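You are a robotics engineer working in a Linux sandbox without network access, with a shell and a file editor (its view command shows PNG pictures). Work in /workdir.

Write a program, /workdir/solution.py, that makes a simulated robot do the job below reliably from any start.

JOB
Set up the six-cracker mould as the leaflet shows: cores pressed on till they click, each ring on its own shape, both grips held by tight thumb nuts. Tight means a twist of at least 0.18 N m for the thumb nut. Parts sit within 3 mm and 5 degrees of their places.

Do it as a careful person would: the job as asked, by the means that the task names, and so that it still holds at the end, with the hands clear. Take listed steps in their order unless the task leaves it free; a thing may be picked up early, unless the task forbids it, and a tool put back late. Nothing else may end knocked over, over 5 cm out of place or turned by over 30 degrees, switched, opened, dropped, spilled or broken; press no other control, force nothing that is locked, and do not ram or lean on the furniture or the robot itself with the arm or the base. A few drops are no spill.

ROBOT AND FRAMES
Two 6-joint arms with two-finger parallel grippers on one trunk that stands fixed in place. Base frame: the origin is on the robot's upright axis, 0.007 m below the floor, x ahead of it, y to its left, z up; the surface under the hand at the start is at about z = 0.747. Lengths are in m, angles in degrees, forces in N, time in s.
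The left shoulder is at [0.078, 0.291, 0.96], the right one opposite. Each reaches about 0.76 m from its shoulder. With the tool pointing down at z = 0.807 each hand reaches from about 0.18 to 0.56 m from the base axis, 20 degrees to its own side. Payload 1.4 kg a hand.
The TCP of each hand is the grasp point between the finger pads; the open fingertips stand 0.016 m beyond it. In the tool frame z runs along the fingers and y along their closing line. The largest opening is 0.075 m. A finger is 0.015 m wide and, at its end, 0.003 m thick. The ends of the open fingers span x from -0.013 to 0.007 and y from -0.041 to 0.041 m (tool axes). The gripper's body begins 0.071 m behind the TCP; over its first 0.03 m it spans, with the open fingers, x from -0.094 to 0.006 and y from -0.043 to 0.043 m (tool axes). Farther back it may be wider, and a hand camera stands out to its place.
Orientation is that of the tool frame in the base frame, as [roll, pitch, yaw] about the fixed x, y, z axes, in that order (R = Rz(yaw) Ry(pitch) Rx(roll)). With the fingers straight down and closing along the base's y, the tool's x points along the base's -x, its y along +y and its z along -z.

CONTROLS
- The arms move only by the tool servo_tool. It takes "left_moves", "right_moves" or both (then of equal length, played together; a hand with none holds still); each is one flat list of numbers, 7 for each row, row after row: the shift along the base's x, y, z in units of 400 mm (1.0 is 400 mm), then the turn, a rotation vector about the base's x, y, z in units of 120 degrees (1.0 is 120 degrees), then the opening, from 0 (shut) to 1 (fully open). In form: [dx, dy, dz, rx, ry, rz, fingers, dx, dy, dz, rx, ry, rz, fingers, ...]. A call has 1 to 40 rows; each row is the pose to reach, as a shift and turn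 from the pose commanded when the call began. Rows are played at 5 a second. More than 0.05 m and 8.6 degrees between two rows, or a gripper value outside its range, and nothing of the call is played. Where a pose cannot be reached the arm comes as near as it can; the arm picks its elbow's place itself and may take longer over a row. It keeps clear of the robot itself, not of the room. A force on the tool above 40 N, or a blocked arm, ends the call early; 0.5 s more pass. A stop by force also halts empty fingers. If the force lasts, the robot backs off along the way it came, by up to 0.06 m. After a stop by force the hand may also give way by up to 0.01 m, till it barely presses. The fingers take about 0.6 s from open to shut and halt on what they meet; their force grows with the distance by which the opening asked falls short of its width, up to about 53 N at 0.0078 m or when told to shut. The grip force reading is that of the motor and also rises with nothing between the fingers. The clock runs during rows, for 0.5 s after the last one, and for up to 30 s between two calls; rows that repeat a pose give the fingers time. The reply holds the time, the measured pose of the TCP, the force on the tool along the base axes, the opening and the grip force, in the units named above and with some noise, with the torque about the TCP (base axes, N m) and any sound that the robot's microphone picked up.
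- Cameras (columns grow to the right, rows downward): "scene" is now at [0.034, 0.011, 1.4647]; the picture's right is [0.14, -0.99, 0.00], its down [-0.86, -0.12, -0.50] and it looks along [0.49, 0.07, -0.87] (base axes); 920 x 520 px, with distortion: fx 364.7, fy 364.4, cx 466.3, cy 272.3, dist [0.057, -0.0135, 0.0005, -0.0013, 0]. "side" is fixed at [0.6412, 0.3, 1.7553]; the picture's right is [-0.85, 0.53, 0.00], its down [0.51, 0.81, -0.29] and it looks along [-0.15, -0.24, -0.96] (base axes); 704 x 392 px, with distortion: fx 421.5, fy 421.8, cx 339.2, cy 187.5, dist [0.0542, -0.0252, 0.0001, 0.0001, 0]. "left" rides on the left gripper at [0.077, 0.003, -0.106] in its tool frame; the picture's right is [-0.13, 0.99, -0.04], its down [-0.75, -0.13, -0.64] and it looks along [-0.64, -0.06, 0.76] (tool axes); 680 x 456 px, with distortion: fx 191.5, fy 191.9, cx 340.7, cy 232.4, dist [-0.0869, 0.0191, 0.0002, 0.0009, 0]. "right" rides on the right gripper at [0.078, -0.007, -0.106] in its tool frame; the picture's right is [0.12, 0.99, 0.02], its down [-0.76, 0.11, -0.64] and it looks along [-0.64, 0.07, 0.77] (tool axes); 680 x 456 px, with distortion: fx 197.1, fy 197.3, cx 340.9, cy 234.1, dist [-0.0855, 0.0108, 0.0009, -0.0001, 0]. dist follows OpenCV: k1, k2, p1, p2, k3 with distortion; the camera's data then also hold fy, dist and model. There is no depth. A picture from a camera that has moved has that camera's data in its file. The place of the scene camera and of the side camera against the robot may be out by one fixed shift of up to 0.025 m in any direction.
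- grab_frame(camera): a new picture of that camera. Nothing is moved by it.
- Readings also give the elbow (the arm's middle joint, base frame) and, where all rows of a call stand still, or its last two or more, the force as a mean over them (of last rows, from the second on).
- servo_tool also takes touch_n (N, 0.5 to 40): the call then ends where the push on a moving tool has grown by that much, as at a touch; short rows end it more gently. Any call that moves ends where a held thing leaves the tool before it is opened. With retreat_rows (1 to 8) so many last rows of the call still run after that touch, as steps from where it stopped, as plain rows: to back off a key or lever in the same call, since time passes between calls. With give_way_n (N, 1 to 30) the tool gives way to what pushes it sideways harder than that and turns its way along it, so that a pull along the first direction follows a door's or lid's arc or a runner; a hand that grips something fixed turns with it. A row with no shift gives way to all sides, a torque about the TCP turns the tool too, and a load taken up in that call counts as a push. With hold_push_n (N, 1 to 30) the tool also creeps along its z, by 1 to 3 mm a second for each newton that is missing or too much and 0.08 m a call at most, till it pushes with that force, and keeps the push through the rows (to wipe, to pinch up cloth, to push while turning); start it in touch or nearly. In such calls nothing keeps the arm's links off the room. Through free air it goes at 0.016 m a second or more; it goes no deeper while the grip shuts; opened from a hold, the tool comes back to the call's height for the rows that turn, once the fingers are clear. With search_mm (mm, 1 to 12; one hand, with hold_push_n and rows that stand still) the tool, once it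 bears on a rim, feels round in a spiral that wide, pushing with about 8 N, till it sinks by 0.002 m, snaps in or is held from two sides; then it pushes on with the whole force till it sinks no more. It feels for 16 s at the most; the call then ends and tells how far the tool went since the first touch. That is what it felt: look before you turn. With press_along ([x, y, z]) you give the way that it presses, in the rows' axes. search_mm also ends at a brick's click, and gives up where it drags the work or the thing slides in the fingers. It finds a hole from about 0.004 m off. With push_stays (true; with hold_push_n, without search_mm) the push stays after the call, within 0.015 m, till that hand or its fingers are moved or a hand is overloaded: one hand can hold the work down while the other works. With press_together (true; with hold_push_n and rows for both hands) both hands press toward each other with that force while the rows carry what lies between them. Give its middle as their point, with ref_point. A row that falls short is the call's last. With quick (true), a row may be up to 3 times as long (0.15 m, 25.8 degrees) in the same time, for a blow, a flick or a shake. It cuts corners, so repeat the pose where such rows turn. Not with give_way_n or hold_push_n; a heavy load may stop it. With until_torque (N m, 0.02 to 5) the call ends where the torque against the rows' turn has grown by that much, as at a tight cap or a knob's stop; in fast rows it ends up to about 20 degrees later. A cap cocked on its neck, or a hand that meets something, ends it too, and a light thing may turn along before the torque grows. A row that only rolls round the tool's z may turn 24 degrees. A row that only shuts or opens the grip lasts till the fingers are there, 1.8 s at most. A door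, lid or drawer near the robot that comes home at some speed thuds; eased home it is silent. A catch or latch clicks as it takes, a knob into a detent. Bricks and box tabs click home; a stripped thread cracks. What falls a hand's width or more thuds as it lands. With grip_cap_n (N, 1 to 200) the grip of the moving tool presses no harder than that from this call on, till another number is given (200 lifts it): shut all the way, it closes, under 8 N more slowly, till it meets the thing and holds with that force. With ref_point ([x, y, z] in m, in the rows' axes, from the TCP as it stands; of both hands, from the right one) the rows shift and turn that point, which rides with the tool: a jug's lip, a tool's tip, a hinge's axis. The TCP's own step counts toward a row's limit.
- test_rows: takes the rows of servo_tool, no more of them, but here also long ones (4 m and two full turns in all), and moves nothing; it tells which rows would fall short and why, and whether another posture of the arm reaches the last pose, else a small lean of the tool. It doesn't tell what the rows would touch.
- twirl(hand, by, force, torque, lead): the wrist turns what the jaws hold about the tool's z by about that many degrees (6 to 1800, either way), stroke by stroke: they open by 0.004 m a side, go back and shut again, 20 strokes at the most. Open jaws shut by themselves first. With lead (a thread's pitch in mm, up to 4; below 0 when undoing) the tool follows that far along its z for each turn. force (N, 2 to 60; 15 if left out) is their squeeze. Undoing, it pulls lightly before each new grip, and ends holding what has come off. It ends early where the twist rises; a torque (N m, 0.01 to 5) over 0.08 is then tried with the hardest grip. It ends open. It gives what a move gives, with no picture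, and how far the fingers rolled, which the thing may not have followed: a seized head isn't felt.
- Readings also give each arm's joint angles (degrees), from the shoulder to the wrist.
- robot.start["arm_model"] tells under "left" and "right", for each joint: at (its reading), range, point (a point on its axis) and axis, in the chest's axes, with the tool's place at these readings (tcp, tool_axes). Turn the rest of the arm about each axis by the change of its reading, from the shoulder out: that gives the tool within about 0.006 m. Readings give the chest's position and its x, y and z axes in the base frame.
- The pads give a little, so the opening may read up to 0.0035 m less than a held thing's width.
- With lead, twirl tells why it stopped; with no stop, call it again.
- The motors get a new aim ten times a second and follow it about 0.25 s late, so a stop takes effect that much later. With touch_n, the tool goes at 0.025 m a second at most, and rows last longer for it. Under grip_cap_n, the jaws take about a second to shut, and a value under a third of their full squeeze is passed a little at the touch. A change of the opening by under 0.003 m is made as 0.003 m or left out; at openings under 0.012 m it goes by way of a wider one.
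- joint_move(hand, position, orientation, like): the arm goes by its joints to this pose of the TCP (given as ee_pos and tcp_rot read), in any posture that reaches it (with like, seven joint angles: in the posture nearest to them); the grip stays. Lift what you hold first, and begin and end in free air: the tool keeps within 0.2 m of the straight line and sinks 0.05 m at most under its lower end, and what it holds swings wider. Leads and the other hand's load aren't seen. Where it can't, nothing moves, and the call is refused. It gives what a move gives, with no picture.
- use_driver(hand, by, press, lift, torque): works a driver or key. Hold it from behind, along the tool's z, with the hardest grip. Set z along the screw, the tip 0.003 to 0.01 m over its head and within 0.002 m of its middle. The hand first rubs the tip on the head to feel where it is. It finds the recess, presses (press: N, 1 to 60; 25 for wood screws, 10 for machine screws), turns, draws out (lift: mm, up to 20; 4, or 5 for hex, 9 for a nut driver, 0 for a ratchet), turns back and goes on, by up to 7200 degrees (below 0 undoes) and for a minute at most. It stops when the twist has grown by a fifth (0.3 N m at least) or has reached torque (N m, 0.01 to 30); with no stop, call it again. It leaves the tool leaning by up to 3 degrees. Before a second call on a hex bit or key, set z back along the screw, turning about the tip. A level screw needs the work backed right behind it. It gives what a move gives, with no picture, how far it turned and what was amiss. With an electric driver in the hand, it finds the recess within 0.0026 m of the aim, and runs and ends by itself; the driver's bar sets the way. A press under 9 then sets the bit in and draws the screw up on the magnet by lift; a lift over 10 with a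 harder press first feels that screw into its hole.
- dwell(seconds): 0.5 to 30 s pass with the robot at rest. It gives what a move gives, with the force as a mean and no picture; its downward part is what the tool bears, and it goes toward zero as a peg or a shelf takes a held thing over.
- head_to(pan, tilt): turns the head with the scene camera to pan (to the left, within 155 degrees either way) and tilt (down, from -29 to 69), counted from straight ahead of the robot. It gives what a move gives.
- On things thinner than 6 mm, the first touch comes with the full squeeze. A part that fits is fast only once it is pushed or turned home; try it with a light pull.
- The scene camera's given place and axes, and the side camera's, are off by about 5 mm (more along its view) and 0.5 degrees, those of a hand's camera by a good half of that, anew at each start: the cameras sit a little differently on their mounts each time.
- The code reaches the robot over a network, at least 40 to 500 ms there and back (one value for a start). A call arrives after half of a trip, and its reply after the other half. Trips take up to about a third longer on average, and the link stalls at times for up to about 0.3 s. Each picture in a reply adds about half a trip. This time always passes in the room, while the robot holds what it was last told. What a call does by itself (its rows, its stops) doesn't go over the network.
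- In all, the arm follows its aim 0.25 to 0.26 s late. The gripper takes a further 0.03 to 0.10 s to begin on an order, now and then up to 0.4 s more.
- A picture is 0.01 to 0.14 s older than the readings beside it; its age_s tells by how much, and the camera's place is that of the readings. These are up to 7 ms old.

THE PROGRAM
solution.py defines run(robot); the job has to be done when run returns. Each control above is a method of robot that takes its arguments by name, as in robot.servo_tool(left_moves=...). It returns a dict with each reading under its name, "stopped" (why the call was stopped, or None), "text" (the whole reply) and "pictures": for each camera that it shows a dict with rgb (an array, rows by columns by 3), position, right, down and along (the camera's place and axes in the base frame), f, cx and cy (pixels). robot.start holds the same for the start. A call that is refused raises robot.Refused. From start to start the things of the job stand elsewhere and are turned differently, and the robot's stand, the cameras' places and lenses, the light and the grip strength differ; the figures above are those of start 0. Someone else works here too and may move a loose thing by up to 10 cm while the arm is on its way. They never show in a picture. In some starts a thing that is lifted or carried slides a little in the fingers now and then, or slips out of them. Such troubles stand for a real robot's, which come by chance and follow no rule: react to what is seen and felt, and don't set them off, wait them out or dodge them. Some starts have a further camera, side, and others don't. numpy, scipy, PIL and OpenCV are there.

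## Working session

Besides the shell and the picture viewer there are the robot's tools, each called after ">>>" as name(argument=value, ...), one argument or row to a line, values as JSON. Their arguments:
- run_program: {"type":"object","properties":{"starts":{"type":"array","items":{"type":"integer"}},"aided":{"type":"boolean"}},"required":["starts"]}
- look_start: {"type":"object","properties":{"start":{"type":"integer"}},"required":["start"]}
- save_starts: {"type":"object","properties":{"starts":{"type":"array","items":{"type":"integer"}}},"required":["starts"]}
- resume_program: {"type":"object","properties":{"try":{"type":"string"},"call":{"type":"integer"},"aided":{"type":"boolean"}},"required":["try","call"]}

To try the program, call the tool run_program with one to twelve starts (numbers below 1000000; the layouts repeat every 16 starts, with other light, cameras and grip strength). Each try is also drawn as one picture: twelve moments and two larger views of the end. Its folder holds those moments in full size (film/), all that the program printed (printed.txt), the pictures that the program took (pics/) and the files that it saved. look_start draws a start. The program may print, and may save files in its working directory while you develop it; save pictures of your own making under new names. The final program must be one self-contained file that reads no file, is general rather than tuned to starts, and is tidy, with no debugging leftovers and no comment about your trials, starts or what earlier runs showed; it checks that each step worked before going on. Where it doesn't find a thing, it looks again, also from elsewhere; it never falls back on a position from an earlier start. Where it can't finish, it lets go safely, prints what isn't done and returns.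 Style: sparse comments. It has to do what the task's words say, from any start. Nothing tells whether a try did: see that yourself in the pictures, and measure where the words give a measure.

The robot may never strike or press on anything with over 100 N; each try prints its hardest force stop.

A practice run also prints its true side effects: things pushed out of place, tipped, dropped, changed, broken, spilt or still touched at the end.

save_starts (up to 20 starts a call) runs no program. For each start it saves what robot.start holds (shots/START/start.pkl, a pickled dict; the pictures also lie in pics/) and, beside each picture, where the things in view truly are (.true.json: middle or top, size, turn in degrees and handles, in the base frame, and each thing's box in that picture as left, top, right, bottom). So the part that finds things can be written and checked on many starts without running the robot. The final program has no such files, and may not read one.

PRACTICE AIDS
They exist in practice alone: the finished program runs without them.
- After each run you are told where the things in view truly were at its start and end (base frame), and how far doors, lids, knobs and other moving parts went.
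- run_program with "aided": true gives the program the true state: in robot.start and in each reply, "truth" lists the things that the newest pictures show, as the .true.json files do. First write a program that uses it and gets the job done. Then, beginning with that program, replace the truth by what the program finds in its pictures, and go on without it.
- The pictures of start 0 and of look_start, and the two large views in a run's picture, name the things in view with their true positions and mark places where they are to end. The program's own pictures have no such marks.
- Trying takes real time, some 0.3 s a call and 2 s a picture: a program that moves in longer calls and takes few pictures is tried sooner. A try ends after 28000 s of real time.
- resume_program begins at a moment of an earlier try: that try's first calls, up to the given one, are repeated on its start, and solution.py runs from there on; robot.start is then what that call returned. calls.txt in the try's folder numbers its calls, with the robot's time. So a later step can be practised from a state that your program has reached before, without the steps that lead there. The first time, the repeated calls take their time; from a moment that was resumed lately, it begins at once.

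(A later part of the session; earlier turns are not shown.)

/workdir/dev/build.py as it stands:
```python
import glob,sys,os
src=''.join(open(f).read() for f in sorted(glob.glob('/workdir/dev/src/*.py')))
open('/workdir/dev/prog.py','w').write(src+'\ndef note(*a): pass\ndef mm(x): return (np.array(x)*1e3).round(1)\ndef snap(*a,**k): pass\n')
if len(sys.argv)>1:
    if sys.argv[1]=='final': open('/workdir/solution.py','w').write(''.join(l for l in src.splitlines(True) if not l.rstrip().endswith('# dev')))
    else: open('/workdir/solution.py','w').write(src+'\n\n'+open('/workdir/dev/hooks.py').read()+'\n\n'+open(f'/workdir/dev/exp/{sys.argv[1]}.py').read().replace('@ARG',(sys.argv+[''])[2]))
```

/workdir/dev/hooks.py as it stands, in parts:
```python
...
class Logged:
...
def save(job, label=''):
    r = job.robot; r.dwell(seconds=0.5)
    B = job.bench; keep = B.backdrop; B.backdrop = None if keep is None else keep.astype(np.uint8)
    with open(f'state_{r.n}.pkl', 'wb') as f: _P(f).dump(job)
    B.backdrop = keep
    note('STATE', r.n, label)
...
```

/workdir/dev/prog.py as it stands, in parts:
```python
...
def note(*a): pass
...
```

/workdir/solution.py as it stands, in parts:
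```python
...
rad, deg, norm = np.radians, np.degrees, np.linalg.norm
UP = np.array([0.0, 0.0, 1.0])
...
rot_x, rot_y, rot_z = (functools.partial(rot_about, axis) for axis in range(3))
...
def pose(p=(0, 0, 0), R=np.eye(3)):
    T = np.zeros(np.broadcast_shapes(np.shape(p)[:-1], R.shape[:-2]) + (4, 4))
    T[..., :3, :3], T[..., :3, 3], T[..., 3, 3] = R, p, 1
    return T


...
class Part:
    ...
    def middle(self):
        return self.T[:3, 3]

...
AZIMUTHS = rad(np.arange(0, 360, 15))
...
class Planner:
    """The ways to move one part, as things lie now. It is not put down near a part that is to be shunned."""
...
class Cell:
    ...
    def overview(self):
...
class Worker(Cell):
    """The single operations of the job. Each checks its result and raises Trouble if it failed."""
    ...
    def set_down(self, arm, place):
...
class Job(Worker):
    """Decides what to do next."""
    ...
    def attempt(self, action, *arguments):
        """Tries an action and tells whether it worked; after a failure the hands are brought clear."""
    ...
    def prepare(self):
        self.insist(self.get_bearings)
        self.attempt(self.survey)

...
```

>>> run_program(
  starts=[208,209,210,211,214,216,217,218,220,221,222,223],
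)

```text
start 208: the program ran to its end; ended at 1522 s after 819 calls; force stops 0; side effects: none; picture: runs/059_start208/film.png
truly, at the start (base frame, m): round ring middle [0.702, 0.274, 0.761], turned -53.0 degrees; six-sided ring middle [0.529, 0.263, 0.765], turned -44.0 degrees; square ring middle [0.452, 0.314, 0.765], turned -28.0 degrees; round ring middle [0.447, -0.223, 0.765], turned -37.0 degrees; six-sided ring middle [0.354, -0.178, 0.765], turned 37.0 degrees; square ring middle [0.57, -0.22, 0.765], turned -106.0 degrees; wooden grip middle [0.429, 0.158, 0.765], turned 63.0 degrees; wooden grip middle [0.37, -0.025, 0.765], turned 86.0 degrees; mould core middle [0.393, 0.211, 0.764], turned 46.0 degrees; mould core middle [0.292, 0.14, 0.755], turned -129.0 degrees; mould core middle [0.332, 0.107, 0.768], turned 144.0 degrees; mould core middle [0.322, 0.064, 0.764], turned 60.0 degrees; mould core middle [0.316, -0.01, 0.764], turned 74.0 degrees; mould core middle [0.319, -0.083, 0.764], turned -97.0 degrees; thumb nut middle [0.322, 0.266, 0.754], turned -180.0 degrees; thumb nut middle [0.277, -0.143, 0.763], turned 152.0 degrees
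truly, at the end (base frame, m): round ring middle [0.512, 0.11, 0.781], turned -95.0 degrees; six-sided ring middle [0.571, 0.021, 0.781], turned -41.0 degrees; square ring middle [0.586, 0.094, 0.781], turned -12.0 degrees; round ring middle [0.556, -0.053, 0.781], turned -12.0 degrees; six-sided ring middle [0.496, 0.036, 0.781], turned 78.0 degrees; square ring middle [0.481, -0.037, 0.781], turned -11.0 degrees; wooden grip middle [0.562, 0.166, 0.781], turned -12.0 degrees; wooden grip middle [0.505, -0.109, 0.781], turned -12.0 degrees; mould core middle [0.512, 0.11, 0.79], turned -158.0 degrees; mould core middle [0.587, 0.094, 0.79], turned -173.0 degrees; mould core middle [0.496, 0.037, 0.79], turned 165.0 degrees; mould core middle [0.556, -0.053, 0.79], turned -169.0 degrees; mould core middle [0.481, -0.037, 0.79], turned -168.0 degrees; mould core middle [0.572, 0.021, 0.79], turned 139.0 degrees; thumb nut middle [0.563, 0.166, 0.797], turned 53.0 degrees; thumb nut middle [0.505, -0.109, 0.797], turned -16.0 degrees
The mould is set up.

start 209: the program ran to its end; ended at 1771 s after 797 calls; force stops 0; side effects: none; picture: runs/059_start209/film.png
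truly, at the start (base frame, m): round ring middle [0.526, 0.242, 0.753], turned 144.0 degrees; six-sided ring middle [0.602, 0.247, 0.753], turned 103.0 degrees; square ring middle [0.754, -0.163, 0.753], turned -113.0 degrees; round ring middle [0.638, -0.179, 0.753], turned 85.0 degrees; six-sided ring middle [0.547, -0.166, 0.753], turned 167.0 degrees; square ring middle [0.727, 0.33, 0.753], turned -179.0 degrees; wooden grip middle [0.519, 0.128, 0.753], turned 96.0 degrees; wooden grip middle [0.513, -0.037, 0.753], turned -83.0 degrees; mould core middle [0.395, 0.223, 0.752], turned 2.0 degrees; mould core middle [0.412, 0.114, 0.752], turned -27.0 degrees; mould core middle [0.433, 0.028, 0.756], turned -123.0 degrees; mould core middle [0.436, -0.013, 0.752], turned 5.0 degrees; mould core middle [0.45, -0.063, 0.752], turned 12.0 degrees; mould core middle [0.478, -0.143, 0.752], turned -82.0 degrees; thumb nut middle [0.427, 0.263, 0.75], turned -147.0 degrees; thumb nut middle [0.519, -0.226, 0.75], turned -138.0 degrees
truly, at the end (base frame, m): round ring middle [0.62, 0.121, 0.768], turned 150.0 degrees; six-sided ring middle [0.705, 0.055, 0.768], turned 156.0 degrees; square ring middle [0.636, -0.03, 0.768], turned -84.0 degrees; round ring middle [0.713, -0.021, 0.768], turned 96.0 degrees; six-sided ring middle [0.629, 0.046, 0.768], turned -144.0 degrees; square ring middle [0.696, 0.13, 0.768], turned -174.0 degrees; wooden grip middle [0.651, 0.191, 0.768], turned -174.0 degrees; wooden grip middle [0.682, -0.091, 0.768], turned -174.0 degrees; mould core middle [0.62, 0.121, 0.778], turned 95.0 degrees; mould core middle [0.637, -0.029, 0.778], turned -166.0 degrees; mould core middle [0.705, 0.054, 0.778], turned -85.0 degrees; mould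 core middle [0.628, 0.046, 0.778], turned 113.0 degrees; mould core middle [0.697, 0.129, 0.778], turned -166.0 degrees; mould core middle [0.713, -0.021, 0.778], turned 91.0 degrees; thumb nut middle [0.651, 0.19, 0.785], turned 143.0 degrees; thumb nut middle [0.682, -0.09, 0.785], turned 141.0 degrees
The mould is set up.

start 210: the program ran to its end; ended at 2050 s after 1020 calls; force stops 0; side effects: none; picture: runs/059_start210/film.png
truly, at the start (base frame, m): round ring middle [0.391, 0.653, 0.756], turned 146.0 degrees; six-sided ring middle [0.308, 0.602, 0.756], turned 85.0 degrees; square ring middle [0.206, 0.571, 0.756], turned 160.0 degrees; round ring middle [0.611, 0.198, 0.756], turned -159.0 degrees; six-sided ring middle [0.503, 0.168, 0.756], turned -169.0 degrees; square ring middle [0.69, 0.289, 0.756], turned -59.0 degrees; wooden grip middle [0.324, 0.396, 0.756], turned 127.0 degrees; wooden grip middle [0.412, 0.259, 0.756], turned 133.0 degrees; mould core middle [0.204, 0.385, 0.755], turned -61.0 degrees; mould core middle [0.247, 0.347, 0.755], turned 6.0 degrees; mould core middle [0.306, 0.316, 0.755], turned 67.0 degrees; mould core middle [0.312, 0.291, 0.759], turned -175.0 degrees; mould core middle [0.338, 0.25, 0.755], turned 17.0 degrees; mould core middle [0.369, 0.208, 0.755], turned 121.0 degrees; thumb nut middle [0.167, 0.471, 0.753], turned 28.0 degrees; thumb nut middle [0.463, 0.092, 0.753], turned -82.0 degrees
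truly, at the end (base frame, m): round ring middle [0.394, 0.469, 0.773], turned 128.0 degrees; six-sided ring middle [0.444, 0.405, 0.773], turned 68.0 degrees; square ring middle [0.46, 0.521, 0.773], turned -142.0 degrees; round ring middle [0.561, 0.392, 0.773], turned -150.0 degrees; six-sided ring middle [0.511, 0.456, 0.773], turned -112.0 degrees; square ring middle [0.495, 0.34, 0.773], turned -52.0 degrees; wooden grip middle [0.383, 0.551, 0.773], turned -142.0 degrees; wooden grip middle [0.572, 0.309, 0.773], turned -143.0 degrees; mould core middle [0.445, 0.405, 0.783], turned -100.0 degrees; mould core middle [0.394, 0.47, 0.783], turned 116.0 degrees; mould core middle [0.461, 0.522, 0.783], turned -67.0 degrees; mould core middle [0.511, 0.457, 0.783], turned 117.0 degrees; mould core middle [0.495, 0.34, 0.783], turned -91.0 degrees; mould core middle [0.562, 0.392, 0.783], turned -94.0 degrees; thumb nut middle [0.384, 0.552, 0.791], turned -143.0 degrees; thumb nut middle [0.572, 0.309, 0.791], turned -11.0 degrees
Trying again: stopped in row 5 (left hand): the held thing left the tool; the commanded pose is now the measured one
Trying again: a nut is not where it was seen
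Trying again: the fingers did not close on a nut
Trying again: a nut is not where it was seen
Trying again: no part for the left nut can be had
Trying again: the fingers did not close on a nut
Trying again: a nut is not where it was seen
Trying again: no part for the left nut can be had
Trying again: the fingers did not close on a nut
The mould is set up.

start 211: the program ran to its end; ended at 1711 s after 850 calls; force stops 0; side effects: none; picture: runs/059_start211/film.png
truly, at the start (base frame, m): round ring middle [0.686, -0.18, 0.761], turned -130.0 degrees; six-sided ring middle [0.602, 0.283, 0.761], turned -54.0 degrees; square ring middle [0.511, 0.299, 0.761], turned 112.0 degrees; round ring middle [0.451, 0.261, 0.761], turned 2.0 degrees; six-sided ring middle [0.504, -0.207, 0.761], turned 128.0 degrees; square ring middle [0.574, -0.175, 0.761], turned -71.0 degrees; wooden grip middle [0.434, 0.117, 0.761], turned 76.0 degrees; wooden grip middle [0.469, -0.027, 0.761], turned 94.0 degrees; mould core middle [0.367, 0.211, 0.76], turned -32.0 degrees; mould core middle [0.318, 0.152, 0.751], turned 113.0 degrees; mould core middle [0.365, 0.048, 0.764], turned -99.0 degrees; mould core middle [0.378, 0.014, 0.764], turned -105.0 degrees; mould core middle [0.383, -0.1, 0.76], turned -16.0 degrees; mould core middle [0.407, -0.144, 0.76], turned 12.0 degrees; thumb nut middle [0.389, 0.255, 0.759], turned 93.0 degrees; thumb nut middle [0.43, -0.159, 0.759], turned -57.0 degrees
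truly, at the end (base frame, m): round ring middle [0.631, -0.01, 0.776], turned -118.0 degrees; six-sided ring middle [0.622, 0.062, 0.776], turned -82.0 degrees; square ring middle [0.612, 0.133, 0.776], turned 98.0 degrees; round ring middle [0.539, 0.124, 0.776], turned -21.0 degrees; six-sided ring middle [0.549, 0.052, 0.776], turned 157.0 degrees; square ring middle [0.558, -0.02, 0.776], turned -82.0 degrees; wooden grip middle [0.603, -0.077, 0.776], turned 8.0 degrees; wooden grip middle [0.567, 0.191, 0.776], turned -173.0 degrees; mould core middle [0.549, 0.052, 0.785], turned 144.0 degrees; mould core middle [0.622, 0.062, 0.785], turned -50.0 degrees; mould core middle [0.612, 0.133, 0.785], turned -81.0 degrees; mould core middle [0.539, 0.123, 0.785], turned -94.0 degrees; mould core middle [0.558, -0.019, 0.785], turned 107.0 degrees; mould core middle [0.632, -0.01, 0.785], turned -159.0 degrees; thumb nut middle [0.567, 0.191, 0.792], turned -170.0 degrees; thumb nut middle [0.603, -0.077, 0.792], turned 53.0 degrees
The mould is set up.

start 214: the program ran to its end; ended at 1520 s after 817 calls; force stops 0; side effects: none; picture: runs/059_start214/film.png
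truly, at the start (base frame, m): round ring middle [0.696, 0.31, 0.76], turned -23.0 degrees; six-sided ring middle [0.636, -0.218, 0.76], turned -76.0 degrees; square ring middle [0.463, 0.271, 0.76], turned -60.0 degrees; round ring middle [0.583, 0.294, 0.76], turned -171.0 degrees; six-sided ring middle [0.513, -0.242, 0.76], turned -154.0 degrees; square ring middle [0.721, -0.154, 0.76], turned -99.0 degrees; wooden grip middle [0.488, 0.125, 0.76], turned -113.0 degrees; wooden grip middle [0.502, -0.054, 0.76], turned 114.0 degrees; mould core middle [0.381, 0.198, 0.759], turned 108.0 degrees; mould core middle [0.385, 0.132, 0.759], turned 9.0 degrees; mould core middle [0.413, 0.08, 0.763], turned -142.0 degrees; mould core middle [0.428, -0.01, 0.763], turned 91.0 degrees; mould core middle [0.447, -0.06, 0.763], turned -136.0 degrees; mould core middle [0.446, -0.114, 0.763], turned 116.0 degrees; thumb nut middle [0.378, 0.283, 0.758], turned 103.0 degrees; thumb nut middle [0.442, -0.204, 0.758], turned 163.0 degrees
truly, at the end (base frame, m): round ring middle [0.679, -0.021, 0.776], turned -73.0 degrees; six-sided ring middle [0.671, 0.054, 0.776], turned -84.0 degrees; square ring middle [0.663, 0.129, 0.776], turned -84.0 degrees; round ring middle [0.586, 0.121, 0.776], turned 149.0 degrees; six-sided ring middle [0.594, 0.045, 0.776], turned -84.0 degrees; square ring middle [0.602, -0.029, 0.776], turned -84.0 degrees; wooden grip middle [0.647, -0.091, 0.775], turned -174.0 degrees; wooden grip middle [0.618, 0.191, 0.775], turned -174.0 degrees; mould core middle [0.663, 0.129, 0.785], turned -97.0 degrees; mould core middle [0.587, 0.121, 0.785], turned -132.0 degrees; mould core middle [0.679, -0.021, 0.785], turned -176.0 degrees; mould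 core middle [0.671, 0.054, 0.785], turned 116.0 degrees; mould core middle [0.594, 0.046, 0.785], turned -101.0 degrees; mould core middle [0.602, -0.029, 0.785], turned 129.0 degrees; thumb nut middle [0.618, 0.19, 0.792], turned 69.0 degrees; thumb nut middle [0.647, -0.09, 0.792], turned 106.0 degrees
Trying again: the right nut does not get tight
The mould is set up.

start 216: the program ran to its end; ended at 1777 s after 935 calls; force stops 0; side effects: none; picture: runs/059_start216/film.png
truly, at the start (base frame, m): round ring middle [0.728, 0.065, 0.763], turned -46.0 degrees; six-sided ring middle [0.63, -0.36, 0.763], turned -85.0 degrees; square ring middle [0.581, 0.121, 0.763], turned 152.0 degrees; round ring middle [0.508, -0.363, 0.763], turned 65.0 degrees; six-sided ring middle [0.653, 0.072, 0.763], turned 95.0 degrees; square ring middle [0.694, -0.394, 0.763], turned 58.0 degrees; wooden grip middle [0.515, -0.062, 0.763], turned 98.0 degrees; wooden grip middle [0.514, -0.244, 0.763], turned 91.0 degrees; mould core middle [0.421, -0.003, 0.753], turned -99.0 degrees; mould core middle [0.405, -0.082, 0.753], turned 113.0 degrees; mould core middle [0.435, -0.131, 0.762], turned 28.0 degrees; mould core middle [0.478, -0.139, 0.766], turned 131.0 degrees; mould core middle [0.481, -0.26, 0.762], turned 22.0 degrees; mould core middle [0.45, -0.307, 0.762], turned 28.0 degrees; thumb nut middle [0.427, 0.056, 0.754], turned -147.0 degrees; thumb nut middle [0.44, -0.378, 0.761], turned -8.0 degrees
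truly, at the end (base frame, m): round ring middle [0.619, -0.066, 0.779], turned -78.0 degrees; six-sided ring middle [0.615, -0.142, 0.779], turned -93.0 degrees; square ring middle [0.696, -0.071, 0.778], turned 87.0 degrees; round ring middle [0.688, -0.222, 0.778], turned 98.0 degrees; six-sided ring middle [0.692, -0.147, 0.778], turned 28.0 degrees; square ring middle [0.611, -0.217, 0.779], turned 87.0 degrees; wooden grip middle [0.662, -0.003, 0.778], turned 176.0 degrees; wooden grip middle [0.646, -0.286, 0.778], turned -3.0 degrees; mould core middle [0.692, -0.147, 0.788], turned 101.0 degrees; mould core middle [0.619, -0.067, 0.788], turned -147.0 degrees; mould core middle [0.688, -0.222, 0.788], turned -143.0 degrees; mould core middle [0.615, -0.142, 0.788], turned 138.0 degrees; mould core middle [0.611, -0.218, 0.788], turned 140.0 degrees; mould core middle [0.697, -0.071, 0.788], turned 69.0 degrees; thumb nut middle [0.662, -0.003, 0.795], turned -29.0 degrees; thumb nut middle [0.646, -0.286, 0.795], turned 94.0 degrees
The mould is set up.

start 217: the program ran to its end; ended at 1689 s after 907 calls; force stops 0; side effects: none; picture: runs/059_start217/film.png
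truly, at the start (base frame, m): round ring middle [0.679, 0.222, 0.752], turned -143.0 degrees; six-sided ring middle [0.606, 0.209, 0.752], turned -127.0 degrees; square ring middle [0.487, 0.237, 0.752], turned 57.0 degrees; round ring middle [0.557, -0.271, 0.752], turned 48.0 degrees; six-sided ring middle [0.483, -0.234, 0.752], turned -98.0 degrees; square ring middle [0.677, -0.283, 0.752], turned 77.0 degrees; wooden grip middle [0.466, 0.083, 0.752], turned 97.0 degrees; wooden grip middle [0.465, -0.09, 0.752], turned 72.0 degrees; mould core middle [0.416, 0.155, 0.751], turned -12.0 degrees; mould core middle [0.369, 0.125, 0.751], turned 96.0 degrees; mould core middle [0.387, 0.025, 0.751], turned -17.0 degrees; mould core middle [0.389, -0.017, 0.755], turned 151.0 degrees; mould core middle [0.385, -0.093, 0.755], turned 63.0 degrees; mould core middle [0.391, -0.135, 0.751], turned -53.0 degrees; thumb nut middle [0.432, 0.254, 0.749], turned -15.0 degrees; thumb nut middle [0.397, -0.178, 0.749], turned -105.0 degrees
truly, at the end (base frame, m): round ring middle [0.586, 0.065, 0.769], turned -161.0 degrees; six-sided ring middle [0.667, -0.022, 0.769], turned -93.0 degrees; square ring middle [0.671, 0.06, 0.769], turned 87.0 degrees; round ring middle [0.663, -0.104, 0.769], turned 76.0 degrees; six-sided ring middle [0.582, -0.018, 0.769], turned -33.0 degrees; square ring middle [0.579, -0.101, 0.769], turned 87.0 degrees; wooden grip middle [0.631, 0.135, 0.769], turned 177.0 degrees; wooden grip middle [0.618, -0.174, 0.769], turned -3.0 degrees; mould core middle [0.667, -0.022, 0.779], turned -117.0 degrees; mould core middle [0.579, -0.1, 0.779], turned 128.0 degrees; mould core middle [0.583, -0.018, 0.779], turned 128.0 degrees; mould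 core middle [0.587, 0.065, 0.779], turned -176.0 degrees; mould core middle [0.664, -0.104, 0.779], turned 15.0 degrees; mould core middle [0.671, 0.061, 0.779], turned -67.0 degrees; thumb nut middle [0.632, 0.135, 0.787], turned 46.0 degrees; thumb nut middle [0.618, -0.174, 0.787], turned -47.0 degrees
Trying again: stopped in row 5 (right hand): the held thing left the tool; the commanded pose is now the measured one
The mould is set up.

start 218: the program ran to its end; ended at 1574 s after 856 calls; force stops 0; side effects: none; picture: runs/059_start218/film.png
truly, at the start (base frame, m): round ring middle [0.771, 0.159, 0.762], turned -91.0 degrees; six-sided ring middle [0.624, 0.132, 0.762], turned 30.0 degrees; square ring middle [0.555, 0.154, 0.762], turned -88.0 degrees; round ring middle [0.601, -0.365, 0.762], turned -42.0 degrees; six-sided ring middle [0.48, -0.336, 0.762], turned 117.0 degrees; square ring middle [0.708, -0.341, 0.762], turned 100.0 degrees; wooden grip middle [0.51, 0.021, 0.762], turned -124.0 degrees; wooden grip middle [0.502, -0.17, 0.762], turned -129.0 degrees; mould core middle [0.437, 0.067, 0.761], turned 62.0 degrees; mould core middle [0.455, -0.003, 0.761], turned -17.0 degrees; mould core middle [0.435, -0.054, 0.761], turned -40.0 degrees; mould core middle [0.449, -0.097, 0.765], turned 160.0 degrees; mould core middle [0.458, -0.123, 0.761], turned -14.0 degrees; mould core middle [0.433, -0.182, 0.761], turned 26.0 degrees; thumb nut middle [0.435, 0.22, 0.76], turned 18.0 degrees; thumb nut middle [0.413, -0.242, 0.76], turned -17.0 degrees
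truly, at the end (base frame, m): round ring middle [0.614, -0.008, 0.778], turned -102.0 degrees; six-sided ring middle [0.683, -0.091, 0.778], turned 25.0 degrees; square ring middle [0.691, -0.016, 0.778], turned -96.0 degrees; round ring middle [0.675, -0.166, 0.778], turned -9.0 degrees; six-sided ring middle [0.607, -0.083, 0.778], turned -156.0 degrees; square ring middle [0.599, -0.158, 0.778], turned 85.0 degrees; wooden grip middle [0.659, 0.053, 0.778], turned -6.0 degrees; wooden grip middle [0.63, -0.228, 0.778], turned 174.0 degrees; mould core middle [0.614, -0.008, 0.787], turned -172.0 degrees; mould core middle [0.691, -0.016, 0.787], turned 157.0 degrees; mould core middle [0.683, -0.091, 0.787], turned -166.0 degrees; mould core middle [0.607, -0.083, 0.787], turned -170.0 degrees; mould core middle [0.676, -0.166, 0.787], turned 49.0 degrees; mould core middle [0.599, -0.158, 0.787], turned 129.0 degrees; thumb nut middle [0.659, 0.053, 0.794], turned -35.0 degrees; thumb nut middle [0.631, -0.227, 0.794], turned -78.0 degrees
Trying again: there is no room to take a pink ring
The mould is set up.

start 220: the program ran to its end; ended at 1607 s after 878 calls; force stops 0; side effects: none; picture: runs/059_start220/film.png
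truly, at the start (base frame, m): round ring middle [0.708, 0.083, 0.756], turned -98.0 degrees; six-sided ring middle [0.572, -0.369, 0.756], turned -144.0 degrees; square ring middle [0.569, 0.152, 0.756], turned 148.0 degrees; round ring middle [0.675, -0.392, 0.756], turned 128.0 degrees; six-sided ring middle [0.43, -0.356, 0.756], turned 10.0 degrees; square ring middle [0.614, 0.12, 0.756], turned -31.0 degrees; wooden grip middle [0.519, -0.021, 0.756], turned -83.0 degrees; wooden grip middle [0.469, -0.183, 0.756], turned 67.0 degrees; mould core middle [0.377, 0.045, 0.746], turned 152.0 degrees; mould core middle [0.379, -0.014, 0.746], turned 3.0 degrees; mould core middle [0.424, -0.066, 0.759], turned -28.0 degrees; mould core middle [0.417, -0.138, 0.759], turned -104.0 degrees; mould core middle [0.402, -0.166, 0.759], turned -141.0 degrees; mould core middle [0.396, -0.221, 0.755], turned 52.0 degrees; thumb nut middle [0.431, 0.139, 0.753], turned -105.0 degrees; thumb nut middle [0.39, -0.321, 0.753], turned 75.0 degrees
truly, at the end (base frame, m): round ring middle [0.594, -0.048, 0.771], turned -125.0 degrees; six-sided ring middle [0.658, -0.132, 0.771], turned -158.0 degrees; square ring middle [0.669, -0.059, 0.771], turned 172.0 degrees; round ring middle [0.647, -0.206, 0.771], turned -180.0 degrees; six-sided ring middle [0.583, -0.121, 0.771], turned 81.0 degrees; square ring middle [0.572, -0.194, 0.771], turned -98.0 degrees; wooden grip middle [0.642, 0.011, 0.771], turned -9.0 degrees; wooden grip middle [0.6, -0.263, 0.771], turned -8.0 degrees; mould core middle [0.658, -0.132, 0.781], turned 93.0 degrees; mould core middle [0.669, -0.059, 0.781], turned 124.0 degrees; mould core middle [0.583, -0.121, 0.781], turned -46.0 degrees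; mould core middle [0.572, -0.194, 0.781], turned -137.0 degrees; mould core middle [0.647, -0.205, 0.781], turned 179.0 degrees; mould core middle [0.594, -0.048, 0.781], turned 38.0 degrees; thumb nut middle [0.641, 0.01, 0.788], turned -10.0 degrees; thumb nut middle [0.6, -0.263, 0.788], turned 167.0 degrees
The mould is set up.

start 221: the program ran to its end; ended at 1580 s after 845 calls; force stops 0; side effects: none; picture: runs/059_start221/film.png
truly, at the start (base frame, m): round ring middle [0.697, -0.03, 0.762], turned -116.0 degrees; six-sided ring middle [0.565, -0.003, 0.765], turned -139.0 degrees; square ring middle [0.509, -0.493, 0.765], turned 164.0 degrees; round ring middle [0.45, -0.021, 0.765], turned 164.0 degrees; six-sided ring middle [0.407, -0.451, 0.765], turned 161.0 degrees; square ring middle [0.613, -0.535, 0.765], turned -32.0 degrees; wooden grip middle [0.438, -0.173, 0.765], turned -88.0 degrees; wooden grip middle [0.415, -0.333, 0.765], turned 86.0 degrees; mould core middle [0.372, -0.127, 0.764], turned -30.0 degrees; mould core middle [0.3, -0.17, 0.755], turned 177.0 degrees; mould core middle [0.352, -0.249, 0.769], turned -17.0 degrees; mould core middle [0.36, -0.292, 0.764], turned -12.0 degrees; mould core middle [0.328, -0.315, 0.769], turned -10.0 degrees; mould core middle [0.325, -0.427, 0.764], turned -46.0 degrees; thumb nut middle [0.374, -0.044, 0.763], turned 67.0 degrees; thumb nut middle [0.34, -0.454, 0.763], turned -7.0 degrees
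truly, at the end (base frame, m): round ring middle [0.575, -0.351, 0.782], turned -141.0 degrees; six-sided ring middle [0.585, -0.27, 0.782], turned -157.0 degrees; square ring middle [0.492, -0.341, 0.782], turned 173.0 degrees; round ring middle [0.512, -0.18, 0.782], turned 143.0 degrees; six-sided ring middle [0.502, -0.26, 0.782], turned -157.0 degrees; square ring middle [0.594, -0.19, 0.782], turned -7.0 degrees; wooden grip middle [0.561, -0.115, 0.782], turned 173.0 degrees; wooden grip middle [0.525, -0.416, 0.782], turned -7.0 degrees; mould core middle [0.595, -0.19, 0.793], turned 100.0 degrees; mould core middle [0.512, -0.18, 0.793], turned 51.0 degrees; mould core middle [0.502, -0.26, 0.793], turned -26.0 degrees; mould core middle [0.585, -0.27, 0.793], turned -148.0 degrees; mould core middle [0.493, -0.341, 0.793], turned -20.0 degrees; mould core middle [0.575, -0.351, 0.793], turned 65.0 degrees; thumb nut middle [0.562, -0.114, 0.8], turned 139.0 degrees; thumb nut middle [0.525, -0.416, 0.8], turned 109.0 degrees
The mould is set up.

start 222: the program ran to its end; ended at 1603 s after 868 calls; force stops 0; side effects: none; picture: runs/059_start222/film.png
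truly, at the start (base frame, m): round ring middle [0.748, 0.341, 0.747], turned 97.0 degrees; six-sided ring middle [0.592, 0.313, 0.75], turned 22.0 degrees; square ring middle [0.506, 0.322, 0.75], turned 57.0 degrees; round ring middle [0.692, -0.182, 0.75], turned -96.0 degrees; six-sided ring middle [0.577, -0.132, 0.75], turned 57.0 degrees; square ring middle [0.789, -0.125, 0.75], turned -34.0 degrees; wooden grip middle [0.505, 0.184, 0.75], turned -86.0 degrees; wooden grip middle [0.539, -0.024, 0.75], turned 89.0 degrees; mould core middle [0.438, 0.188, 0.749], turned 38.0 degrees; mould core middle [0.382, 0.163, 0.741], turned -116.0 degrees; mould core middle [0.429, 0.096, 0.753], turned 24.0 degrees; mould core middle [0.437, 0.026, 0.753], turned 149.0 degrees; mould core middle [0.472, -0.031, 0.749], turned -18.0 degrees; mould core middle [0.468, -0.087, 0.753], turned 35.0 degrees; thumb nut middle [0.419, 0.363, 0.748], turned 128.0 degrees; thumb nut middle [0.497, -0.162, 0.748], turned -35.0 degrees
truly, at the end (base frame, m): round ring middle [0.6, 0.167, 0.767], turned 74.0 degrees; six-sided ring middle [0.61, 0.089, 0.767], turned -23.0 degrees; square ring middle [0.68, 0.178, 0.767], turned 97.0 degrees; round ring middle [0.7, 0.02, 0.767], turned -89.0 degrees; six-sided ring middle [0.69, 0.098, 0.767], turned 37.0 degrees; square ring middle [0.619, 0.01, 0.767], turned -84.0 degrees; wooden grip middle [0.632, 0.24, 0.767], turned 7.0 degrees; wooden grip middle [0.668, -0.054, 0.767], turned 7.0 degrees; mould core middle [0.7, 0.02, 0.777], turned 82.0 degrees; mould core middle [0.61, 0.089, 0.777], turned -151.0 degrees; mould core middle [0.681, 0.177, 0.777], turned 66.0 degrees; mould core middle [0.6, 0.167, 0.777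], turned 172.0 degrees; mould core middle [0.69, 0.099, 0.777], turned 80.0 degrees; mould core middle [0.619, 0.01, 0.777], turned 39.0 degrees; thumb nut middle [0.632, 0.241, 0.784], turned -145.0 degrees; thumb nut middle [0.668, -0.054, 0.784], turned 106.0 degrees
The mould is set up.

start 223: the program ran to its end; ended at 1616 s after 867 calls; force stops 0; side effects: none; picture: runs/059_start223/film.png
truly, at the start (base frame, m): round ring middle [0.635, 0.226, 0.767], turned -86.0 degrees; six-sided ring middle [0.768, 0.288, 0.767], turned 142.0 degrees; square ring middle [0.522, 0.234, 0.767], turned 96.0 degrees; round ring middle [0.664, -0.234, 0.767], turned 177.0 degrees; six-sided ring middle [0.562, -0.261, 0.767], turned 77.0 degrees; square ring middle [0.762, -0.219, 0.767], turned -95.0 degrees; wooden grip middle [0.55, 0.079, 0.767], turned -71.0 degrees; wooden grip middle [0.534, -0.113, 0.767], turned 129.0 degrees; mould core middle [0.425, 0.168, 0.766], turned -15.0 degrees; mould core middle [0.431, 0.122, 0.766], turned -177.0 degrees; mould core middle [0.461, 0.06, 0.766], turned 12.0 degrees; mould core middle [0.467, -0.023, 0.766], turned 52.0 degrees; mould core middle [0.455, -0.076, 0.766], turned -162.0 degrees; mould core middle [0.47, -0.115, 0.766], turned -97.0 degrees; thumb nut middle [0.442, 0.251, 0.764], turned 112.0 degrees; thumb nut middle [0.451, -0.251, 0.764], turned -161.0 degrees
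truly, at the end (base frame, m): round ring middle [0.638, 0.077, 0.783], turned -103.0 degrees; six-sided ring middle [0.72, 0.0, 0.783], turned 152.0 degrees; square ring middle [0.719, 0.078, 0.783], turned 91.0 degrees; round ring middle [0.722, -0.078, 0.783], turned -168.0 degrees; six-sided ring middle [0.64, -0.002, 0.783], turned 151.0 degrees; square ring middle [0.642, -0.08, 0.783], turned -88.0 degrees; wooden grip middle [0.684, -0.148, 0.783], turned -178.0 degrees; wooden grip middle [0.677, 0.146, 0.783], turned -179.0 degrees; mould core middle [0.642, -0.08, 0.793], turned 135.0 degrees; mould core middle [0.639, 0.077, 0.793], turned -154.0 degrees; mould core middle [0.721, 0.0, 0.793], turned -94.0 degrees; mould core middle [0.719, 0.078, 0.793], turned -75.0 degrees; mould core middle [0.64, -0.002, 0.793], turned 125.0 degrees; mould core middle [0.722, -0.078, 0.793], turned 126.0 degrees; thumb nut middle [0.677, 0.146, 0.8], turned 90.0 degrees; thumb nut middle [0.684, -0.148, 0.8], turned 122.0 degrees
The mould is set up.
```

```bash
cd /workdir; md5sum solution.py; python3 dev/w1.py 059; cat runs/059_start214/printed.txt; ls runs/059_start210 ; grep -n -i "left the tool\|stopped" runs/059_start210/calls.txt | head -3; sed -n 700,703p runs/059_start210/calls.txt; ls runs/059_start210/pics | wc -l
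```

```text
6ec44fc512c92fc2317de94acc38b6a7  solution.py
start208 069_scene.png plate 0 mm -0.1 deg, board 0 mm -0.0 deg
start209 073_scene.png plate 9 mm -0.5 deg, board 3 mm -0.6 deg
start210 000_scene.png plate 1 mm 0.2 deg, board 1 mm 0.2 deg
start211 070_scene.png plate 13 mm -0.4 deg, board 2 mm -0.0 deg
start214 067_scene.png plate 10 mm 0.6 deg, board 3 mm 1.0 deg
start216 070_scene.png plate 11 mm 0.8 deg, board 4 mm 1.1 deg
start217 068_scene.png plate 5 mm -0.1 deg, board 2 mm 0.2 deg
start218 070_scene.png plate 9 mm 0.1 deg, board 3 mm 0.2 deg
start220 070_scene.png plate 9 mm -0.7 deg, board 2 mm -0.2 deg
start221 070_scene.png plate 14 mm -1.9 deg, board 6 mm -1.1 deg
start222 068_scene.png plate 9 mm 0.4 deg, board 3 mm 0.7 deg
start223 068_scene.png plate 8 mm -0.5 deg, board 4 mm -0.4 deg
Trying again: the right nut does not get tight
The mould is set up.
calls.txt
film
film.png
pics
printed.txt
solution.py
700 1359.4 s joint_move
701 1360.6 s servo_tool
702 1362.3 s servo_tool
703 1365.9 s servo_tool
596
```

View /workdir/dev/t.png

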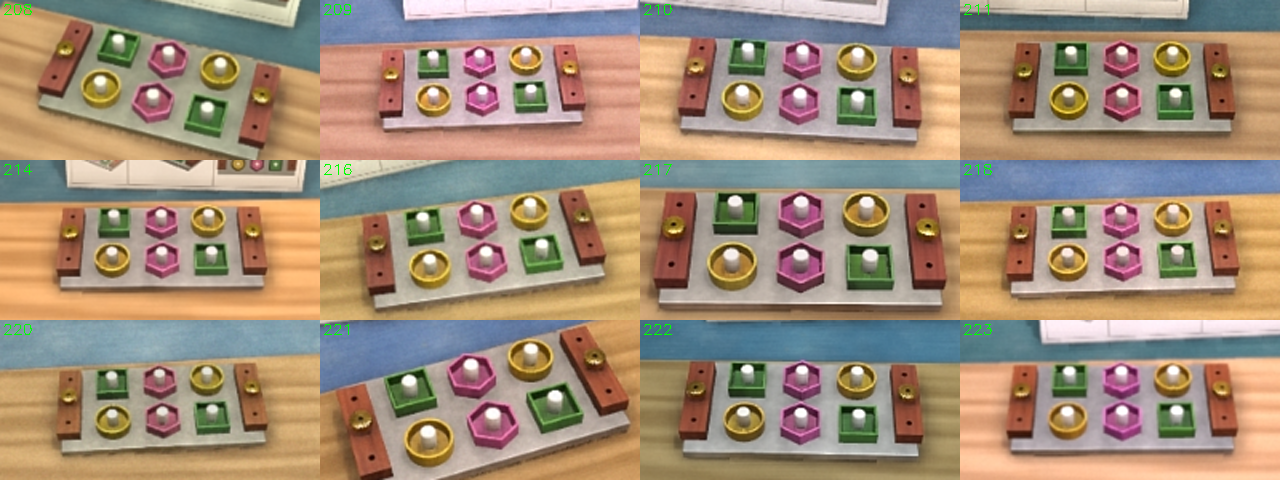

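```bash
cd /workdir && cat dev/rp.py | head -60; ls runs/059_start210/pics/*.png | sed 's/.*\///; s/.png//' | sort -n | awk -F_ '$1>560{printf "%s%s ", $1, substr($2,1,1)}'; echo; grep -n dwell runs/059_start210/calls.txt | cut -d: -f2 | awk '{printf "%s ", $1}'; echo; for s in 214 217 218; do grep dwell runs/059_start$s/calls.txt | awk '{printf "%s ", $1}'; echo; done
```

```text
# rp.py PROGRAM RUNDIR OUT : plays a logged try's replies to a final-build program and saves its calls
import sys,pickle,runpy,cv2,numpy as np,time
prog,d,out=sys.argv[1:4]
L=[];f=open(d+'/log.pkl','rb')
while True:
    try:L.append(pickle.load(f))
    except EOFError:break
class End(BaseException):pass
class Refused(Exception):pass
def pic(n):
    p=pickle.load(open(f'{d}/kept/{n}.pkl','rb'));p['rgb']=cv2.imdecode(p['rgb'],1);return p
import glob
class R:
    Refused=Refused
    def __init__(s):
        s.i=1;s.calls=[];s.start=dict(L[0][3]);s.start['pictures']={};s.dev=[]
    def __getattr__(s,name):
        def call(**k):
            while s.i<len(L) and L[s.i][1]=='dwell' and L[s.i][0] in saves: s.i+=1
            if s.i>=len(L) or L[s.i][1]!=name: raise End(f'{s.i} {name}')
            n,_,k0,r=L[s.i];s.i+=1;s.calls.append((n,name,k))
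            if 'refused' in r: raise Refused(r['refused'])
            r=dict(r)
            if name=='grab_frame':
                if k!=k0: raise End(f'{n} camera')
                r['pictures']={k['camera']:pic(n)}
            return r
        return call
saves={int(l.split()[1]) for l in open(d+'/notes.txt') if l.startswith('STATE')}
G=runpy.run_path(prog);robot=R()
robot.start['pictures']=pickle.load(open('/workdir/shots/%s/start.pkl'%d.split('start')[-1],'rb'))['pictures']
t=time.time()
try:G['run'](robot)
except End as e:print('diverged',e)
print(d,len(robot.calls),'of',len(L),'%.0f s'%(time.time()-t));pickle.dump(robot.calls,open(out,'wb'))
562l 565l 569l 571s 573l 576l 579l 582l 585l 586l 590l 592s 594l 597l 600l 603l 606l 610l 613l 617l 619s 621l 623l 625l 629l 640s 642l 644l 646l 650l 654l 657l 660l 663l 667l 671l 673s 675l 677l 679l 762l 764s 766l 768l 772s 774l 776l 778s 780l 782l 784l 788l 796s 798l 800l 807s 809l 811l 813l 815l 817l 819l 821s 823l 827s 829l 831l 833l 837l 841l 849s 851l 853l 860s 862l 866s 868l 870l 872l 874l 878l 886s 888l 890l 892l 894l 898l 901l 903l 910l 912l 914l 918l 922l 925l 927l 935l 937l 939l 942l 945l 947l 954l 956l 958l 962l 965l 968l 971l 975l 980l 982s 984l 986l 988l 1072l 1074s 1075s 1076s 
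584 590 717 718 738 742 749 753 772 773 791 795 802 806 811 812 828 832 
767 768 
526 527 
487 488 
```

```bash
cd /workdir && cat > dev/y2.py <<'E'
import sys,glob,cv2,numpy as np
d=sys.argv[1];ims=[]
for n in sys.argv[3:]:
    f=[f for f in glob.glob(f'runs/{d}/pics/*.png') if int(f.split('/')[-1].split('_')[0])==int(n)][0];im=cv2.imread(f)
    im=im[90:360,280:640] if 'scene' in f else im[90:360,160:520]
    im=cv2.resize(im,(300,225),interpolation=cv2.INTER_AREA);cv2.putText(im,n,(2,14),0,.5,(0,255,0));ims.append(im)
c=int(sys.argv[2]);ims+=[0*ims[0]]*(-len(ims)%c)
cv2.imwrite('dev/t.png',np.vstack([np.hstack(ims[i:i+c]) for i in range(0,len(ims),c)]))
E
python3 dev/y2.py 059_start210 5 629 640 642 764 766 768 772 774 776 778 780 782 784 788 796 798 800 827 841 886
```

```text
(no output)
```

View /workdir/dev/t.png

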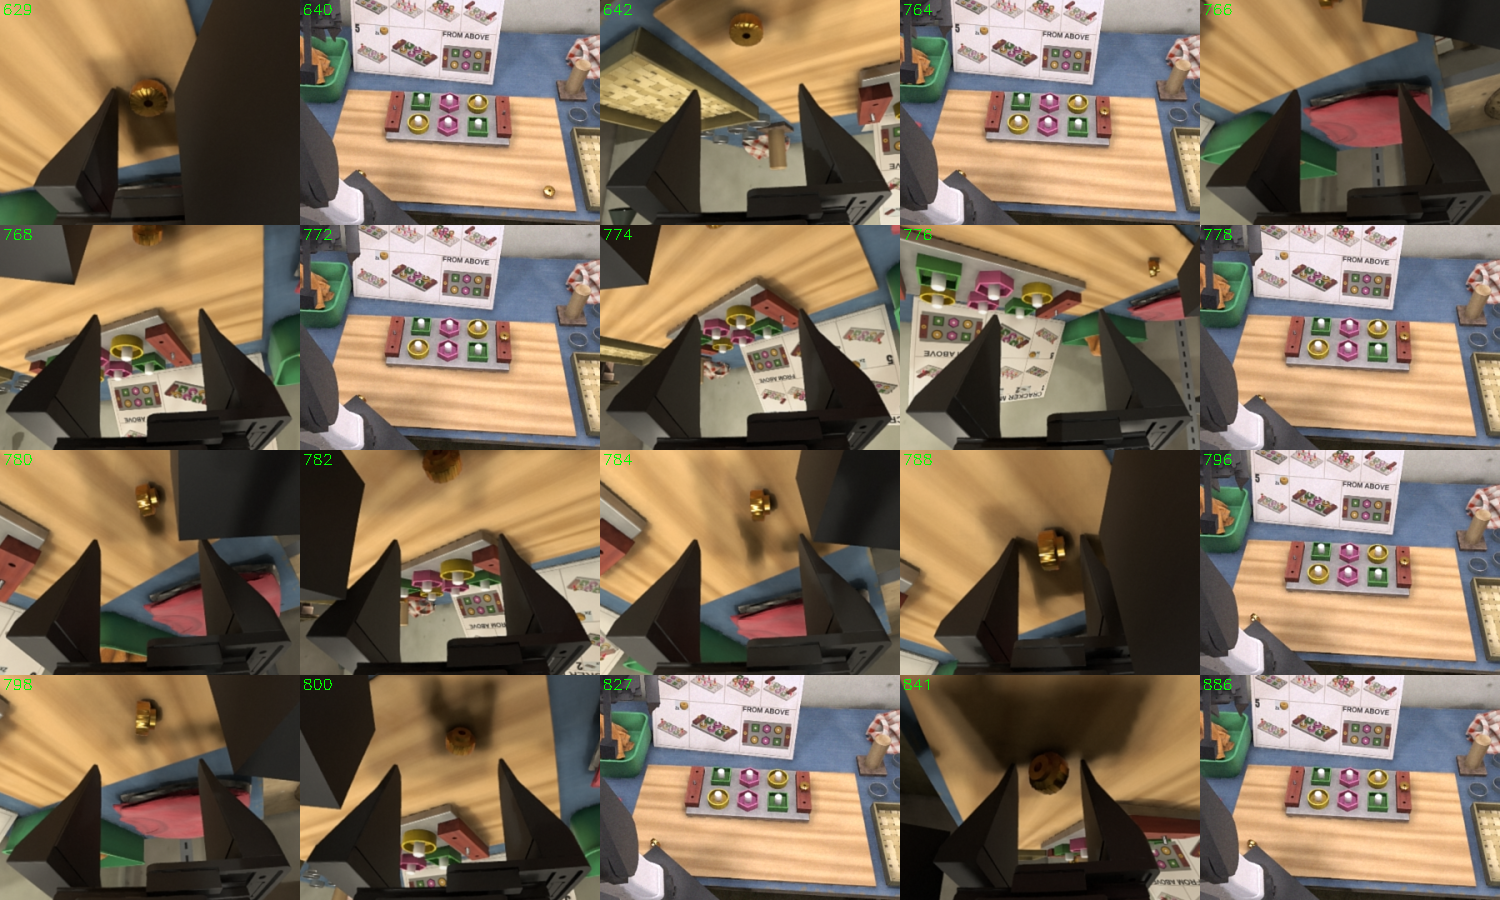

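```bash
cd /workdir && cat > dev/exp/rim.py <<'E'
def run(robot):
    robot = Logged(robot, pics=True); t0 = _time.time(); start = int(_os.getcwd().split('start')[-1]); opt = eval("""@ARG""")
    robot.limit = opt.get('limit', 1e9); rng = np.random.default_rng(start + opt.get('seed', 0)); best = Planner.best_spot
    def put_in(job, move): job.set_down(move.arm, move.pick); move.part.failures = 3
    def anywhere(p, arm, lean, lying, later=0, by_ends=False): return best(p, arm, lean, lying, 6 * rng.random(len(AZIMUTHS)) + 6 * rng.random((len(p.spots), 1)), by_ends)
    def truth(): job.overview(); return [t for t in robot.truth if t['name'] == 'thumb nut']
    Worker.put_in = put_in
    try:
        with contextlib.redirect_stdout(open('out.txt', 'w')):
            job = Job(robot); job.prepare(); B = job.bench
            for i in range(opt['rounds']):
                job.attempt(job.survey); nuts = sorted([p for p in B.loose if p.kind == 'nut'], key=lambda p: p.middle[1]); nut = nuts[(i + start) % len(nuts)]; job.setbacks = 0
                for p in nuts: p.failures = 3
                nut.failures = 0
                if not job.attempt(job.inspect, nut): continue
                if nut.upright: nut.T = nut.T @ pose(2 * nut.body.centre, rot_x(np.pi))
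                Planner.best_spot = anywhere; job.attempt(job.deliver, nut, []); Planner.best_spot = best
                if nut in B.parts: B.parts.remove(nut)
                B.phantoms = []; B.search_afield = False; job.setbacks = 0
                note('RIM', robot.n, [(t['centre'], t['tilt']) for t in truth()])
                for _ in range(9):
                    T = truth()
                    if len(T) == 2 and max(t['tilt'] for t in T) < 10: note('UP', robot.n); break
                    job.attempt(job.survey); save(job, 'RIM')
                    for p in B.loose:
                        if p.kind == 'nut' and any(t['tilt'] < 10 and norm(p.middle - t['centre']) < 0.025 for t in T): p.failures = 20
                    if job.attempt(job.advance, B.steps[3]): job.setbacks = 0
                else: note('GIVEN UP', robot.n, [(t['centre'], t['tilt']) for t in truth()]); break
    except Exception: note(_tb.format_exc()); print(_tb.format_exc()[-60:])
    note('END calls', robot.n, 'real %.0f' % (_time.time() - t0))
E
python3 dev/build.py rim "{'limit':2400,'rounds':6}"
```

```text
(no output)
```

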